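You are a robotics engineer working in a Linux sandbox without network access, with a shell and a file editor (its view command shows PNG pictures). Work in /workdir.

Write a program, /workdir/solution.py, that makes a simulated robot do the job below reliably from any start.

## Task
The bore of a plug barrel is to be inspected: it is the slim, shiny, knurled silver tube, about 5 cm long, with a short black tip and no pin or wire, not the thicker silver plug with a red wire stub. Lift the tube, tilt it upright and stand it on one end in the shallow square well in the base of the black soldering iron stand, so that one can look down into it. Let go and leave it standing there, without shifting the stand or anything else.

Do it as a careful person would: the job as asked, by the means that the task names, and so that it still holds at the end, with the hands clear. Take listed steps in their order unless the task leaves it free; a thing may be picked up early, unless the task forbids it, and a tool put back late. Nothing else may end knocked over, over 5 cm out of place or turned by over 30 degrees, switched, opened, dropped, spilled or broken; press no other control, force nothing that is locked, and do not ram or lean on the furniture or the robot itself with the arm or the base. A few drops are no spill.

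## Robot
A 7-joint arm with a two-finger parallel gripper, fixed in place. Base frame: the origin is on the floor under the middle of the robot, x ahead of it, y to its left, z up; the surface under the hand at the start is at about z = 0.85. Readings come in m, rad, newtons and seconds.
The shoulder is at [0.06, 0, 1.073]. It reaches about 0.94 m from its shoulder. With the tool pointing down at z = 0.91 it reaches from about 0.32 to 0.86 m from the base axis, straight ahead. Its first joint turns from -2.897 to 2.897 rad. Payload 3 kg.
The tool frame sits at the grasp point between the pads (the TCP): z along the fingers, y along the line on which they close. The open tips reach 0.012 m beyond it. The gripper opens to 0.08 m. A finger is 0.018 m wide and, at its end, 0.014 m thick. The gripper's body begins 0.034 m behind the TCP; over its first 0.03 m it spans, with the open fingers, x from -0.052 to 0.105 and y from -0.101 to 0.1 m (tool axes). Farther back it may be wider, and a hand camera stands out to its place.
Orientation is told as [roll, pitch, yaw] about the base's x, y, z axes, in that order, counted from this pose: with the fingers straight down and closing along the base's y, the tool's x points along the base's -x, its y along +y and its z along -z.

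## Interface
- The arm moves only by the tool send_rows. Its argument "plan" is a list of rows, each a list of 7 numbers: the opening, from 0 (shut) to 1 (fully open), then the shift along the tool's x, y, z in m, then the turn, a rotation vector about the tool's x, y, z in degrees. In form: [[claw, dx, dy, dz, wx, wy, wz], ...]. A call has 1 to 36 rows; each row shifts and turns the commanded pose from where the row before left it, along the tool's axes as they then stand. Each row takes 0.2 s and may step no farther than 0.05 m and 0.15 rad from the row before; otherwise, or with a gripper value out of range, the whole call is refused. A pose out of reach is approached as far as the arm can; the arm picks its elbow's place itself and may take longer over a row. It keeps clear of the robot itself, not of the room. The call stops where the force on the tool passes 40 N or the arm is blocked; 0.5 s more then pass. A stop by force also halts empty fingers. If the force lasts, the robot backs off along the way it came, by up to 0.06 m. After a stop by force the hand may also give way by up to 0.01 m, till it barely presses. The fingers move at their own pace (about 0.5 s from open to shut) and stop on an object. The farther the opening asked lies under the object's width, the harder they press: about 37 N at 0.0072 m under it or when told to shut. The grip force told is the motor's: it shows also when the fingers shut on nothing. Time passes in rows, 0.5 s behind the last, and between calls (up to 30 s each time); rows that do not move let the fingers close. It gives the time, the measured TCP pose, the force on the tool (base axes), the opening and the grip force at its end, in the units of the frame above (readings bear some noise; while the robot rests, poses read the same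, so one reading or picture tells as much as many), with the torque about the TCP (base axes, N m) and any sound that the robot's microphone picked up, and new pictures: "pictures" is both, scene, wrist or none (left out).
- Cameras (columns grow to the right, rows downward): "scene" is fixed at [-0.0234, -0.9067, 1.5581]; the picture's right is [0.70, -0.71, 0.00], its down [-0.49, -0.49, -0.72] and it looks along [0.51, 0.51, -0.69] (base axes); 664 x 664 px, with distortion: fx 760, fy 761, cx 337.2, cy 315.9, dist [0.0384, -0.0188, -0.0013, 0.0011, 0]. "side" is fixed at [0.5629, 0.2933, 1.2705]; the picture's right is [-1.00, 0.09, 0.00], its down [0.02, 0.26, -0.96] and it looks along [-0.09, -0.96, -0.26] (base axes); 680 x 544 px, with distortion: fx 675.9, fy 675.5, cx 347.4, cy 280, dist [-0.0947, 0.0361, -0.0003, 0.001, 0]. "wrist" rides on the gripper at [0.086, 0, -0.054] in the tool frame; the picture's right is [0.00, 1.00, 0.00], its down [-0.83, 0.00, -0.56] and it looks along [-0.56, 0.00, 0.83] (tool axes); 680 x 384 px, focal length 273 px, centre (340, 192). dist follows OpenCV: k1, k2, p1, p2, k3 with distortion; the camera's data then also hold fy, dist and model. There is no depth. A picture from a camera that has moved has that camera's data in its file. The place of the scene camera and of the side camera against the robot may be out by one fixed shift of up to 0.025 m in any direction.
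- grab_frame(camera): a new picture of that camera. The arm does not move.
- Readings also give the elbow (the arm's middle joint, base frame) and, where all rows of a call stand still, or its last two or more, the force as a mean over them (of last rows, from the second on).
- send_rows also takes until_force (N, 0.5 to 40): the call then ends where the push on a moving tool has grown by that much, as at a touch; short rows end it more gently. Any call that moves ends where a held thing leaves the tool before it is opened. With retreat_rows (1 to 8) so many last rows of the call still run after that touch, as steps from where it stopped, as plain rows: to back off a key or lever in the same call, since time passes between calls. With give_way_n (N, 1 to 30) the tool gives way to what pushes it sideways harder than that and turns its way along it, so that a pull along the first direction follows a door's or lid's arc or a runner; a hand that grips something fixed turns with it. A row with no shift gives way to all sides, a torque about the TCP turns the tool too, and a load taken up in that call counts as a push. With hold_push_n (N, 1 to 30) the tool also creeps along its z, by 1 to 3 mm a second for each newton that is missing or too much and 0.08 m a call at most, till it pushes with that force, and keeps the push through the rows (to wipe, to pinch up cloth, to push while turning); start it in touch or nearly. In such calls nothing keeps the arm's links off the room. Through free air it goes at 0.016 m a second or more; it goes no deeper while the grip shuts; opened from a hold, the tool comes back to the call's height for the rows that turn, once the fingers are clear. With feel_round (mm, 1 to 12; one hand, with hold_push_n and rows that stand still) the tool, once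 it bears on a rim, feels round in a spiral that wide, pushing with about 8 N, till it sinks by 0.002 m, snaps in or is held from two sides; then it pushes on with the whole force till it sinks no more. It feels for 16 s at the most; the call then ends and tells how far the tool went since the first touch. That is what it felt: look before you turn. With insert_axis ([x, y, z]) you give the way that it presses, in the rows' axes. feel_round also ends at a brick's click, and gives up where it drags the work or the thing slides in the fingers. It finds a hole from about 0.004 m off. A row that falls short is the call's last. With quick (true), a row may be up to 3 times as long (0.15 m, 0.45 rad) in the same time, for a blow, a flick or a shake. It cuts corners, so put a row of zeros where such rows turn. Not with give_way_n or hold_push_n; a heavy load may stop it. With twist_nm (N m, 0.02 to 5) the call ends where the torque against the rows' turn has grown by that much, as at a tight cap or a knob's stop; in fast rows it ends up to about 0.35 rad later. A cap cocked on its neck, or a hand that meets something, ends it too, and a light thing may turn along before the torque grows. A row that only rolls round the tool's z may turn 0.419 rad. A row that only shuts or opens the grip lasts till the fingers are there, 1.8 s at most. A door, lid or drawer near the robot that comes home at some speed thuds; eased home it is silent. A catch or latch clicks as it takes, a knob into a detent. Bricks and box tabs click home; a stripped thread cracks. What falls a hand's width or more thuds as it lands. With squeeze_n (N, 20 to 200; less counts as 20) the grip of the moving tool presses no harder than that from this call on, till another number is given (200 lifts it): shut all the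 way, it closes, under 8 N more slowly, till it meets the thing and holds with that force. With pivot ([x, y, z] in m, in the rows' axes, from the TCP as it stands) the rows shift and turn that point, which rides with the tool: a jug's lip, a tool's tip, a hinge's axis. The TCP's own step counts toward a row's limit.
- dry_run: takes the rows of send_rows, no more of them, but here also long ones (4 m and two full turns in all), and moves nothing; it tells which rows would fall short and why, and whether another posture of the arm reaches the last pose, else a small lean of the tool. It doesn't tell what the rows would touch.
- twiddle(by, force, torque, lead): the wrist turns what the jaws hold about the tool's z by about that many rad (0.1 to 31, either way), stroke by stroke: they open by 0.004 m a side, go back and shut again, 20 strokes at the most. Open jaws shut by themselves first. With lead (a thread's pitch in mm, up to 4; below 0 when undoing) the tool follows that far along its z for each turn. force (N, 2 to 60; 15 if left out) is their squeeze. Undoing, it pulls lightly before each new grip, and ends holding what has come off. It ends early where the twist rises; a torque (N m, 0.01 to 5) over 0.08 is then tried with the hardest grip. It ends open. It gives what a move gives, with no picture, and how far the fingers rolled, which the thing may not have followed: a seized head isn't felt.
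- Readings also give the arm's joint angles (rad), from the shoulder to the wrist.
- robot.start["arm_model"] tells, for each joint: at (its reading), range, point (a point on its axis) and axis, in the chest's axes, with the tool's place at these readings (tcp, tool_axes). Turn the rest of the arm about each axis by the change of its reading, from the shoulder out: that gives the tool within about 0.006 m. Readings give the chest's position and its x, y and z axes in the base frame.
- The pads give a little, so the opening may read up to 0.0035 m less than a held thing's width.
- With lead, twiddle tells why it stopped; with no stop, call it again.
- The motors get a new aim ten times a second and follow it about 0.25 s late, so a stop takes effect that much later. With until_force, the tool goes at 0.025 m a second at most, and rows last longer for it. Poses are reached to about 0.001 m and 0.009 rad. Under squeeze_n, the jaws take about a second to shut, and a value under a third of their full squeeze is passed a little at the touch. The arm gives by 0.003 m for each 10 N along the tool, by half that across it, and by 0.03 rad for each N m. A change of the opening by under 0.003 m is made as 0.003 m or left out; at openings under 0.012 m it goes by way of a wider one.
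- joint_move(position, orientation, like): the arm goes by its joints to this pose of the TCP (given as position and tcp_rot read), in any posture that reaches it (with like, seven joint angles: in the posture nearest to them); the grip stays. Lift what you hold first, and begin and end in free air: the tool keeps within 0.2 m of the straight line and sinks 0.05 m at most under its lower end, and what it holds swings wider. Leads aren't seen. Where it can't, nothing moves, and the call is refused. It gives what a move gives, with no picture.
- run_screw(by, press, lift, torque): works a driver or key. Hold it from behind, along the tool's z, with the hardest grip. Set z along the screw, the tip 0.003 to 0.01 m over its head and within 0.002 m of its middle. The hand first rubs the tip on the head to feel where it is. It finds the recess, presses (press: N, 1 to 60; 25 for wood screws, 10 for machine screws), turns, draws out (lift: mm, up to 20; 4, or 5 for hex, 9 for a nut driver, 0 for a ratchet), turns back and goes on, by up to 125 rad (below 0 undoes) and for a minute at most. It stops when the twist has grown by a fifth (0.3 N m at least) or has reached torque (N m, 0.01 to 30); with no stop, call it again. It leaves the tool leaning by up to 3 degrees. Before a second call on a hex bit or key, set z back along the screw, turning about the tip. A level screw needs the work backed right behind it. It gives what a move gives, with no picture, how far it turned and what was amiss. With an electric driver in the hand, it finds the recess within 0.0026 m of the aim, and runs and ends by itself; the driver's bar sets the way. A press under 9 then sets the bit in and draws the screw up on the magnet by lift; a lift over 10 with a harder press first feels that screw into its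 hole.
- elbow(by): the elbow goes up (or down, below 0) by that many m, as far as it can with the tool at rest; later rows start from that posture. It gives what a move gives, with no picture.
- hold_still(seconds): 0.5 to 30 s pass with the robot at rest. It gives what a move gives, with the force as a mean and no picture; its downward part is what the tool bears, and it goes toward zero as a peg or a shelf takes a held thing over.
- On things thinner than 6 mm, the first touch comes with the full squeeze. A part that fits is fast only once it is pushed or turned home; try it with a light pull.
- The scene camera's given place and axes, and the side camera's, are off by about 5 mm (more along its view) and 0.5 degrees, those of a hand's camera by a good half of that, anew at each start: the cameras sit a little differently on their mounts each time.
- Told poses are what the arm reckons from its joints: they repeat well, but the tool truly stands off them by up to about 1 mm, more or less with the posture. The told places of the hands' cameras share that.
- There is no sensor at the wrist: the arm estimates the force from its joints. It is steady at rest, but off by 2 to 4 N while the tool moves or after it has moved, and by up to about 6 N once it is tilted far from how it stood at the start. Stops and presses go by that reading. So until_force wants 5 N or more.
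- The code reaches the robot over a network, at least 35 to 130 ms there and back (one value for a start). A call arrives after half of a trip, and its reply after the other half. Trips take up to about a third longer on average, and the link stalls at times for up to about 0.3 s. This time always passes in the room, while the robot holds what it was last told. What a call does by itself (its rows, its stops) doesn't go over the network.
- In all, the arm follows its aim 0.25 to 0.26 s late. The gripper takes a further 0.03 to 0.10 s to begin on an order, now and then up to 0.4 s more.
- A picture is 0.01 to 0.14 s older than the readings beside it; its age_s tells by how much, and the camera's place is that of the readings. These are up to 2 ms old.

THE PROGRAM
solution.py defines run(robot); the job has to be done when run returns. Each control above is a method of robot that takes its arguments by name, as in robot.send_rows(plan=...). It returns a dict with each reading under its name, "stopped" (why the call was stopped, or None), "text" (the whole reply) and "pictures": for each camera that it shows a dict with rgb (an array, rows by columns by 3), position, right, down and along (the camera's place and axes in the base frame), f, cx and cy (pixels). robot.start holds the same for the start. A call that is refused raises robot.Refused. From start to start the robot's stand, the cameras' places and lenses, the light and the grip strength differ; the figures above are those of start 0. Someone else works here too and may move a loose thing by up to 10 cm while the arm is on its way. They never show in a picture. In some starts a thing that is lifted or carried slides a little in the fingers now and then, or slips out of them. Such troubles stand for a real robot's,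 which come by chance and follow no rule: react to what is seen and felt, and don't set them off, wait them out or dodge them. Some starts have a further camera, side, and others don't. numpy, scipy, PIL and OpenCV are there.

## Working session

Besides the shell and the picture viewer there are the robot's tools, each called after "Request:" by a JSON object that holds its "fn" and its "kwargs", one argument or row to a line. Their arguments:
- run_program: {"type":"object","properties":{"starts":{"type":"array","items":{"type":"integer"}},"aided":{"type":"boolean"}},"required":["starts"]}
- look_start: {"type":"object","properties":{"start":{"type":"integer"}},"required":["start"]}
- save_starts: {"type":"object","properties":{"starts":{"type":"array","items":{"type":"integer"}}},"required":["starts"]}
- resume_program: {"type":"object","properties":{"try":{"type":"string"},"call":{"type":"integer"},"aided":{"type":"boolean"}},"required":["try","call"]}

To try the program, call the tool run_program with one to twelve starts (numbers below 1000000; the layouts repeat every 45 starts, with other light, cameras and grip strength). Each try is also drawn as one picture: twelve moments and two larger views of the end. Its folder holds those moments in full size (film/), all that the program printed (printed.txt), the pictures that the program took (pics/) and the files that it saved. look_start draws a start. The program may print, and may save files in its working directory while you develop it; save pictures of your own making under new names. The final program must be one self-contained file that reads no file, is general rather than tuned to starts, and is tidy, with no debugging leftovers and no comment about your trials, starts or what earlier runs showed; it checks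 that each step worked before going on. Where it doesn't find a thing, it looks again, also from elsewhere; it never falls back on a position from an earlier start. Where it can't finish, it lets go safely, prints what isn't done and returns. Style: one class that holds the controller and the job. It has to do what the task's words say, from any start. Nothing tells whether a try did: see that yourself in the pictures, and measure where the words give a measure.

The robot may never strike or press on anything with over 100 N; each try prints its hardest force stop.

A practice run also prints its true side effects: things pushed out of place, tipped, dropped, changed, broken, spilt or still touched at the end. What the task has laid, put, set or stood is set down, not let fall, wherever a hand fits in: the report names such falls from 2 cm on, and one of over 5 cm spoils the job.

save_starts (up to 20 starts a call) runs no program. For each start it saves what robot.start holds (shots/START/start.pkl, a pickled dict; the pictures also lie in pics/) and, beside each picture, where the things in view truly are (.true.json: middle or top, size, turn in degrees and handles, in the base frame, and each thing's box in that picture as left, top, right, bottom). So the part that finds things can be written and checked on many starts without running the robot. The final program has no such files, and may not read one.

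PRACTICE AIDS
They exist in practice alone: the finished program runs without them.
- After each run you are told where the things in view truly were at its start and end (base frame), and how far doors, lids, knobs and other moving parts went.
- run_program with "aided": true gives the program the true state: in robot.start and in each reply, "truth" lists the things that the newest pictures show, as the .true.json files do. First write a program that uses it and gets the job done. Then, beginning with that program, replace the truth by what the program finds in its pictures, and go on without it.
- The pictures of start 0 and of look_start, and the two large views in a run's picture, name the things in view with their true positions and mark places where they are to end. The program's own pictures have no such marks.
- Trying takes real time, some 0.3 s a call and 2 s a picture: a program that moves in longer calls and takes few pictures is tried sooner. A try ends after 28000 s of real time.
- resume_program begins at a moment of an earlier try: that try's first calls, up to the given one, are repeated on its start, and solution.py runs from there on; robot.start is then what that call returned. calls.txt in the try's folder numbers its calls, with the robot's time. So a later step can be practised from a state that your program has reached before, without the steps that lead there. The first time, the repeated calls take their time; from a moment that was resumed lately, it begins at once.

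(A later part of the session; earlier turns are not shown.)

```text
truly, at the start (base frame, m): knurled plug barrel middle [0.679, -0.487, 0.857], turned 86.0 degrees; iron stand sponge well top [0.384, -0.703, 0.861], turned 167.0 degrees; new brass piezo disc middle [0.124, -0.59, 0.85], turned -135.0 degrees; brass tip cleaner middle [0.046, -0.696, 0.859], turned -135.0 degrees; tip cleaner tray middle [0.046, -0.696, 0.854], turned -135.0 degrees; spool of solder middle [0.014, -0.806, 0.864], turned -135.0 degrees; amplifier power key middle [0.128, -0.865, 0.895], slid to -0.0 (shut 0.0, open 0.001); soldering iron cord middle [0.345, -0.645, 0.856]
truly, at the end (base frame, m): knurled plug barrel middle [0.392, -0.704, 0.885], turned -13.0 degrees; iron stand sponge well top [0.384, -0.703, 0.861], turned 167.0 degrees; soldering iron cord middle [0.345, -0.645, 0.856]; soldering iron stand middle [0.425, -0.712, 0.906], turned 167.0 degrees; new brass piezo disc middle [0.124, -0.59, 0.85], turned -135.0 degrees; clear plastic tub middle [0.454, -0.567, 0.879], turned -135.0 degrees; jack plug of the blue cable middle [0.373, -0.847, 0.857], turned -157.0 degrees; taped red lead middle [0.455, -0.565, 0.862], turned -135.0 degrees; string of hot glue middle [0.481, -0.625, 0.851], turned -135.0 degrees; amplifier gain knob middle [0.149, -0.887, 0.903], turned to 0.0 degrees (shut 0.0, open 270.0); blue microphone cable middle [0.502, -0.735, 0.854]; brass tip cleaner middle [0.046, -0.696, 0.859], turned -135.0 degrees; tip cleaner tray middle [0.046, -0.696, 0.854], turned -135.0 degrees; small jack plug middle [0.406, -0.454, 0.855], turned -141.0 degrees; taped splice middle [0.539, -0.639, 0.853], turned -135.0 degrees; test amplifier middle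 [0.131, -0.909, 0.873], turned -135.0 degrees
truly, parts that move: amplifier power key slides from 0 (shut) to 1 (open) mm: -0 at the start, -0 to -0 on the way, -0 at the end; recorder play key slides from 0 (shut) to 1 (open) mm: -0 at the start, -0 to -0 on the way, -0 at the end; recorder stop key slides from 0 (shut) to 1 (open) mm: -0 at the start, -0 to -0 on the way, -0 at the end; recorder mark key slides from 0 (shut) to 1 (open) mm: -0 at the start, -0 to -0 on the way, -0 at the end; recorder gain plus key slides from 0 (shut) to 1 (open) mm: -0 at the start, -0 to -0 on the way, -0 at the end; recorder record key slides from 0 (shut) to 1 (open) mm: -0 at the start, -0 to -0 on the way, -0 at the end; recorder file key slides from 0 (shut) to 1 (open) mm: -0 at the start, -0 to -0 on the way, -0 at the end; recorder gain minus key slides from 0 (shut) to 1 (open) mm: -0 at the start, -0 to -0 on the way, -0 at the end
  17.8]
go [ 0.2866 -0.6805  0.941 ] err [0.5 0.9 0.6] [-0.07  0.2   0.22] None q [-1.033, 0.653, -0.478, 1.73, 1.632, 1.175, 0.944] F [-1.4, -1.3, 0.2] w 0.0111 t 34.5
front 14 {'name': 'knurled plug barrel', 'centre': [0.296, -0.681, 0.916], 'size': [0.014, 0.014, 0.048], 'yaw': -13.0, 'tilt': 177, 'foot_top_z': [0.892, 0.941]} in hand [-18.3  -0.7  20. ]
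go [ 0.384 -0.703  0.941] err [ 0.4 -0.7 -0.2] [-0.12  0.21  0.23] None q [-0.967, 0.766, -0.412, 1.532, 1.676, 1.054, 1.058] F [-2.5, -2.2, 0.4] w 0.0111 t 35.8
over 15 {'name': 'knurled plug barrel', 'centre': [0.393, -0.705, 0.914], 'size': [0.014, 0.014, 0.048], 'yaw': -13.0, 'tilt': 177, 'foot_top_z': [0.89, 0.938]} in hand [-19.5  -0.7  20.3]
go [ 0.384 -0.703  0.916] err [-0.9 -0.4 -0.5] [ 0.07 -0.3  -0.25] None q [-0.983, 0.805, -0.393, 1.529, 1.712, 1.051, 1.019] F [-2.9, -1.5, -0.6] w 0.0108 t 36.7
over 17 {'name': 'knurled plug barrel', 'centre': [0.392, -0.705, 0.887], 'size': [0.014, 0.014, 0.048], 'yaw': -13.0, 'tilt': 178, 'foot_top_z': [0.863, 0.911]} in hand [-21.   -0.4  21.3]
go [ 0.384 -0.703  0.891] err [ 0.5  0.2 22.6] [ 0.09 -0.19 -0.25] stopped in row 4: the force on the tool changed by as much as was asked; the commanded pose now lies on the row's line, as far along as the tool got q [-0.983, 0.806, -0.391, 1.527, 1.712, 1.047, 1.018] F [-3.1, -3.0, 0.6] w 0.0108 t 38.2
touch 18 {'name': 'knurled plug barrel', 'centre': [0.393, -0.704, 0.885], 'size': [0.014, 0.014, 0.048], 'yaw': -13.0, 'tilt': 178, 'foot_top_z': [0.861, 0.91]} in hand [-21.3  -0.7  20.9]
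grip 0.0348 0.1 [-2.9, -3.1, 0.3] None
open 20 {'name': 'knurled plug barrel', 'centre': [0.392, -0.704, 0.885], 'size': [0.014, 0.014, 0.048], 'yaw': -13.0, 'tilt': 180, 'foot_top_z': [0.861, 0.909]} in hand [-21.8  -0.5  20.1]
go [ 0.3415 -0.6929  0.9371] err [-0.6  0.3  0.7] [-0.19  0.28  0.25] None q [-1.007, 0.709, -0.424, 1.634, 1.658, 1.098, 0.993] F [-0.8, -2.9, -0.5] w 0.0348 t 41.2
back 21 {'name': 'knurled plug barrel', 'centre': [0.392, -0.704, 0.885], 'size': [0.014, 0.014, 0.048], 'yaw': -13.0, 'tilt': 180, 'foot_top_z': [0.861, 0.909]} in hand [-21.7  -0.4  71.1]
go [ 0.2813 -0.679   1.0099] err [-0.2 -0.6 -1.4] [ 0.34 -0.19  0.1 ] None q [-1.035, 0.536, -0.489, 1.742, 1.541, 1.178, 1.051] F [-1.9, -1.5, 0.2] w 0.0348 t 42.6
back 22 {'name': 'knurled plug barrel', 'centre': [0.392, -0.704, 0.885], 'size': [0.014, 0.014, 0.048], 'yaw': -13.0, 'tilt': 180, 'foot_top_z': [0.861, 0.909]} in hand [-56.   -0.2 158.1]

start 12: the program ran to its end; ended at 44 s after 47 calls; force stops 0; side effects: none; picture: runs/007_start12/film.png
truly, at the start (base frame, m): knurled plug barrel middle [0.644, -0.522, 0.857], turned 86.0 degrees; iron stand sponge well top [0.348, -0.738, 0.861], turned 167.0 degrees; usb plug middle [0.459, -0.36, 0.854], turned 7.0 degrees; pliers arm middle [0.577, -0.311, 0.854], turned to -0.0 degrees (shut 0.0, open 30.0); usb lead middle [0.533, -0.377, 0.853]; long-nose pliers middle [0.605, -0.316, 0.854], turned -135.0 degrees; small clear bag middle [0.495, -0.419, 0.85], its own corners [[0.506, -0.363, 0.85], [0.44, -0.433, 0.85], [0.485, -0.476, 0.85], [0.551, -0.406, 0.85]], 100% lying open; mini usb plug middle [0.419, -0.437, 0.854], turned -61.0 degrees; soldering iron middle [0.598, -0.337, 0.871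], turned 92.0 degrees; recorder power key middle [0.501, -0.477, 0.879], slid to -0.0 (shut 0.0, open 0.001); recorder file key middle [0.512, -0.475, 0.879], slid to -0.0 (shut 0.0, open 0.001); recorder mark key middle [0.524, -0.472, 0.879], slid to -0.0 (shut 0.0, open 0.001); recorder erase key middle [0.536, -0.469, 0.88], slid to -0.0 (shut 0.0, open 0.001); ferrite bead middle [0.572, -0.428, 0.858], turned -94.0 degrees; recorder gain minus key middle [0.505, -0.493, 0.879], slid to -0.0 (shut 0.0, open 0.001); pocket audio recorder middle [0.519, -0.476, 0.866], turned 13.0 degrees
truly, at the end (base frame, m): knurled plug barrel middle [0.357, -0.74, 0.885], turned -14.0 degrees; iron stand sponge well top [0.348, -0.738, 0.861], turned 167.0 degrees; soldering iron cord middle [0.31, -0.68, 0.856]; soldering iron stand middle [0.39, -0.748, 0.906], turned 167.0 degrees; new brass piezo disc middle [0.088, -0.626, 0.85], turned -135.0 degrees; clear plastic tub middle [0.419, -0.602, 0.879], turned -135.0 degrees; jack plug of the blue cable middle [0.337, -0.883, 0.857], turned -157.0 degrees; taped red lead middle [0.419, -0.601, 0.862], turned -135.0 degrees; string of hot glue middle [0.445, -0.66, 0.851], turned -135.0 degrees; amplifier gain knob middle [0.113, -0.922, 0.903], turned to 0.0 degrees (shut 0.0, open 270.0); blue microphone cable middle [0.466, -0.77, 0.854]; brass tip cleaner middle [0.011, -0.732, 0.859], turned -135.0 degrees; tip cleaner tray middle [0.011, -0.732, 0.854], turned -135.0 degrees; small jack plug middle [0.371, -0.489, 0.855], turned -142.0 degrees; taped splice middle [0.503, -0.674, 0.853], turned -135.0 degrees; test amplifier middle [0.095, -0.944, 0.873], turned -135.0 degrees
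truly, parts that move: pliers arm turns from 0 (shut) to 30 (open) degrees: -0 at the start, -0 to -0 on the way, -0 at the end; recorder power key slides from 0 (shut) to 1 (open) mm: -0 at the start, -0 to -0 on the way, -0 at the end; recorder file key slides from 0 (shut) to 1 (open) mm: -0 at the start, -0 to -0 on the way, -0 at the end; recorder mark key slides from 0 (shut) to 1 (open) mm: -0 at the start, -0 to -0 on the way, -0 at the end; recorder erase key slides from 0 (shut) to 1 (open) mm: -0 at the start, -0 to -0 on the way, -0 at the end; recorder gain minus key slides from 0 (shut) to 1 (open) mm: -0 at the start, -0 to -0 on the way, -0 at the end; recorder play key slides from 0 (shut) to 1 (open) mm: -0 at the start, -0 to -0 on the way, -0 at the end; recorder stop key slides from 0 (shut) to 1 (open) mm: -0 at the start, -0 to -0 on the way, -0 at the end
and [-13.9  -0.2  18.6]
go [ 0.2506 -0.7155  0.941 ] err [-2.1  0.   0.4] [-0.16  0.16 -0.05] None q [-0.922, 0.843, -0.773, 1.597, 1.773, 1.391, 0.998] F [-1.5, 1.7, 0.7] w 0.0108 t 34.0
front 14 {'name': 'knurled plug barrel', 'centre': [0.259, -0.718, 0.92], 'size': [0.014, 0.014, 0.048], 'yaw': -14.0, 'tilt': 177, 'foot_top_z': [0.896, 0.945]} in hand [-13.8  -0.   19.6]
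go [ 0.348 -0.738  0.941] err [ 0.6  0.5 -1.3] [-0.14  0.22 -0.05] None q [-0.857, 0.935, -0.721, 1.419, 1.838, 1.264, 1.117] F [-2.7, 1.8, 0.3] w 0.0108 t 35.5
over 15 {'name': 'knurled plug barrel', 'centre': [0.359, -0.74, 0.919], 'size': [0.014, 0.014, 0.048], 'yaw': -14.0, 'tilt': 177, 'foot_top_z': [0.894, 0.943]} in hand [-13.2   0.   19.2]
go [ 0.348 -0.738  0.916] err [-1.  -0.3  1. ] [ 0.34  0.04 -0.12] None q [-0.88, 0.972, -0.696, 1.403, 1.854, 1.262, 1.1] F [-3.9, 1.6, 0.2] w 0.0108 t 36.7
over 17 {'name': 'knurled plug barrel', 'centre': [0.358, -0.74, 0.896], 'size': [0.014, 0.014, 0.048], 'yaw': -14.0, 'tilt': 177, 'foot_top_z': [0.871, 0.92]} in hand [-13.3  -0.7  19.7]
go [ 0.348 -0.738  0.891] err [-0.6 -0.6 15.3] [ 0.34  0.04 -0.01] stopped in row 8: the force on the tool changed by as much as was asked; the commanded pose now lies on the row's line, as far along as the tool got q [-0.888, 0.988, -0.686, 1.395, 1.861, 1.257, 1.087] F [-2.5, 2.4, 0.7] w 0.0108 t 39.0
touch 18 {'name': 'knurled plug barrel', 'centre': [0.358, -0.741, 0.885], 'size': [0.014, 0.014, 0.048], 'yaw': -14.0, 'tilt': 177, 'foot_top_z': [0.861, 0.91]} in hand [-13.7   0.1  19.6]
grip 0.035 0.1 [-2.1, 2.2, 0.4] None
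open 20 {'name': 'knurled plug barrel', 'centre': [0.357, -0.74, 0.885], 'size': [0.014, 0.014, 0.048], 'yaw': -14.0, 'tilt': 180, 'foot_top_z': [0.861, 0.909]} in hand [-14.3  -0.6  18.4]
go [ 0.3046 -0.7287  0.9298] err [-0.1  0.1  0.5] [-0.16  0.16 -0.05] None q [-0.901, 0.897, -0.714, 1.503, 1.812, 1.307, 1.045] F [-2.3, 1.8, -0.3] w 0.035 t 42.1
back 21 {'name': 'knurled plug barrel', 'centre': [0.357, -0.74, 0.885], 'size': [0.014, 0.014, 0.048], 'yaw': -14.0, 'tilt': 180, 'foot_top_z': [0.861, 0.909]} in hand [-14.6  -0.9  68.7]
go [ 0.2444 -0.7148  1.0026] err [-0.2  0.6 -0.6] [ 0.18 -0.04  0.08] None q [-0.902, 0.747, -0.81, 1.604, 1.702, 1.408, 1.077] F [-2.4, 2.1, -0.6] w 0.035 t 43.5
back 22 {'name': 'knurled plug barrel', 'centre': [0.357, -0.74, 0.885], 'size': [0.014, 0.014, 0.048], 'yaw': -14.0, 'tilt': 180, 'foot_top_z': [0.861, 0.909]} in hand [-49.    0.3 157.1]
```

```bash
cd /workdir; ls; cat solution.py; ls runs; ls runs/007_start8
```

```text
base_dev.py
kin.py
lib.py
mont.py
pics
runs
shots
solution.py
start0
tab.py
v
import numpy as np, pickle, cv2
from scipy.spatial.transform import Rotation as Rot
R0=np.diag([-1.,1,-1])
def rot(ax,deg): return Rot.from_rotvec(np.radians(deg)*np.asarray(ax,float)).as_matrix()
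def tool(yaw,pitch=0,roll=0):
    "pitch>0: fingers point towards heading yaw (camera side low)"
    return rot([0,0,1],yaw)@rot([0,1,0],-pitch)@rot([1,0,0],roll)@R0
class A:
    def __init__(s,robot):
        s.r=robot; s.last=robot.start; s.claw=1.0; s.n=0
    def pose(s):
        return np.array(s.last['position']), Rot.from_euler('xyz',s.last['tcp_rot']).as_matrix()@R0
    def rows(s,p0,R_0,p,R,step=0.04,turn=0.12):
        rv=Rot.from_matrix(R_0.T@R).as_rotvec()
        n=max(1,int(np.ceil(max(np.linalg.norm(p-p0)/step,np.linalg.norm(rv)/turn))))
        out=[];Rc=R_0
        for i in range(n):
            out.append([s.claw,*(Rc.T@(p-p0)/n),*np.degrees(rv/n)])
            Rc=Rc@Rot.from_rotvec(rv/n).as_matrix()
        return [[float(x) for x in r] for r in out]
    def go(s,p,R,step=0.04,turn=0.12,**kw):
        p0,R_0=s.pose(); rows=s.rows(p0,R_0,np.asarray(p,float),R,step,turn)
        for i in range(0,len(rows),36):
            s.last=s.r.send_rows(plan=rows[i:i+36],**kw)
        p1,R1=s.pose()
        print('go',np.round(p,4),'err',np.round((p1-p)*1000,1),np.round(np.degrees(Rot.from_matrix(R1@R.T).as_rotvec()),2),s.last['stopped'],'q',s.last['joint angles'],'F',s.last['contact_force'],'w',s.last['gripper_width'],'t',s.last['time_s'])
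    def grip(s,w,**kw):
        s.claw=w/0.08
        s.last=s.r.send_rows(plan=[[s.claw,0,0,0,0,0,0]],**kw)
        print('grip',s.last['gripper_width'],s.last['grasp_force'],s.last['contact_force'],s.last['stopped'])
    def snap(s,cam='wrist'):
        d=s.r.grab_frame(camera=cam)
        pickle.dump(dict(pic=d['pictures'][cam],truth=d.get('truth'),last={k:v for k,v in s.last.items() if k!='pictures'}),open(f'snap{s.n:02d}.pkl','wb')); s.n+=1
        return d
    def true(s,name):
        for t in s.r.start['truth']:
            if t['name']==name: return t
import numpy as np
from scipy.spatial.transform import Rotation as Rot
class Kin:
    def __init__(s,start):
        m=start['arm_model']; s.at=np.array(m['at']); s.rng=np.array(m['range']); o=np.array(start['chest position'])
        s.pt=np.array(m['point'])+o; s.ax=np.array(m['axis']); s.ax/=np.linalg.norm(s.ax,axis=1)[:,None]
        s.tcp=np.array(m['tcp'])+o; s.R=np.array(m['tool_axes']).T
    def fk(s,q):
        R=np.eye(3);t=np.zeros(3);P=[];A=[]
        Rs=Rot.from_rotvec(s.ax*(q-s.at)[:,None]).as_matrix()
        for i in range(7):
            P.append(R@s.pt[i]+t);A.append(R@s.ax[i])
            t=t+R@(s.pt[i]-Rs[i]@s.pt[i]);R=R@Rs[i]
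        return R@s.tcp+t,R@s.R,np.array(P),np.array(A)
    def ik(s,p,R,q,it=60):
        q=np.array(q,float)
        for k in range(it):
            p1,R1,P,A=s.fk(q)
            e=np.r_[p-p1,0.3*Rot.from_matrix(R@R1.T).as_rotvec()]
            if np.linalg.norm(e)<2e-4: break
            J=np.vstack([np.cross(A,p1-P).T,0.3*A.T])
            d=J.T@np.linalg.solve(J@J.T+1e-4*np.eye(6),e); d*=min(1,0.3/np.abs(d).max())
            q=np.clip(q+d,s.rng[:,0],s.rng[:,1])
        return q,np.linalg.norm(e),P,A
def run(robot):
    a=A(robot); K=Kin(robot.start); Z=np.array([0,0,1.])
    def hd(y): return np.array([np.cos(np.radians(y)),np.sin(np.radians(y)),0])
    def tb(tag):
        d=a.snap()
        for t in d['truth']:
            if t['name']=='knurled plug barrel':
                p,R=a.pose(); print(tag,a.n-1,t,'in hand',np.round(1000*R.T@(np.array(t['centre'])-p),1)); return t
        print(tag,'not seen')
    b=a.true('knurled plug barrel'); w=a.true('iron stand sponge well')
    B=np.array(b['centre']); W=np.array(w['top']); by=b['yaw']-94; wy=w['yaw']-180
    a.go(B*[1,1,0]+[0,0,1.0]-0.05*hd(by),tool(by)); tb('high')
    a.grip(0.021)
    a.go(B*[1,1,0]+[0,0,0.91]-0.017*hd(by),tool(by)); b2=tb('hover')
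    if np.linalg.norm(np.array(b2['centre'])-B)>0.002:
        print('MOVED'); a.snap('scene'); return
    G=B*[1,1,0]+[0,0,0.865]-0.017*hd(by)
    a.go(G,tool(by),step=0.005,until_force=6); tb('down')
    a.grip(0.0); tb('shut')
    a.go(G+0.06*Z,tool(by),step=0.015); tb('lifted')
    az=np.degrees(np.arctan2(W[1],W[0]-0.06))
    S=np.array([0.06,0,0.865])+0.50*hd(az+3); sy=az-75
    a.go(S+0.06*Z,tool(sy)); tb('carried')
    a.go(S+0.01*Z,tool(sy)); a.go(S-0.008*Z,tool(sy),step=0.002,until_force=5); tb('laid')
    a.grip(0.026); tb('open')
    a.go(S+0.04*Z,tool(sy)); tb('up')
    G=S+[0,0,0.0015]-0.003*hd(sy)
    a.go(G+0.04*Z,tool(sy,28)); tb('tilted')
    a.go(G,tool(sy,28),step=0.005,until_force=6); tb('down')
    a.grip(0); tb('shut')
    a.go(G+0.08*Z,tool(sy,28),step=0.02); tb('lifted')
    a.go(G+0.08*Z,tool(sy,-62)); tb('upright')
    R=tool(wy+180,-62)
    a.go(W+0.08*Z-0.1*hd(wy),R); tb('front')
    a.go(W+0.08*Z,R); tb('over'); a.snap('scene')
    a.go(W+0.055*Z,R); tb('over')
    a.go(W+0.03*Z,R,step=0.002,until_force=5); tb('touch'); a.snap('scene')
    a.grip(0.035); tb('open')
    p,_=a.pose()
    a.go(p-0.05*R[:,2],R,step=0.01); tb('back')
    a.go(p-0.12*R[:,2]+0.04*Z,R); tb('back'); a.snap('scene')
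004_start0
005_start0
006_start0
007_start1
007_start10
007_start11
007_start12
007_start2
007_start3
007_start4
007_start5
007_start6
007_start7
007_start8
007_start9
calls.txt
film
film.png
pics
printed.txt
snap00.pkl
snap01.pkl
snap02.pkl
snap03.pkl
snap04.pkl
snap05.pkl
snap06.pkl
snap07.pkl
snap08.pkl
snap09.pkl
snap10.pkl
snap11.pkl
snap12.pkl
snap13.pkl
snap14.pkl
snap15.pkl
snap16.pkl
snap17.pkl
snap18.pkl
snap19.pkl
snap20.pkl
snap21.pkl
snap22.pkl
snap23.pkl
solution.py
```

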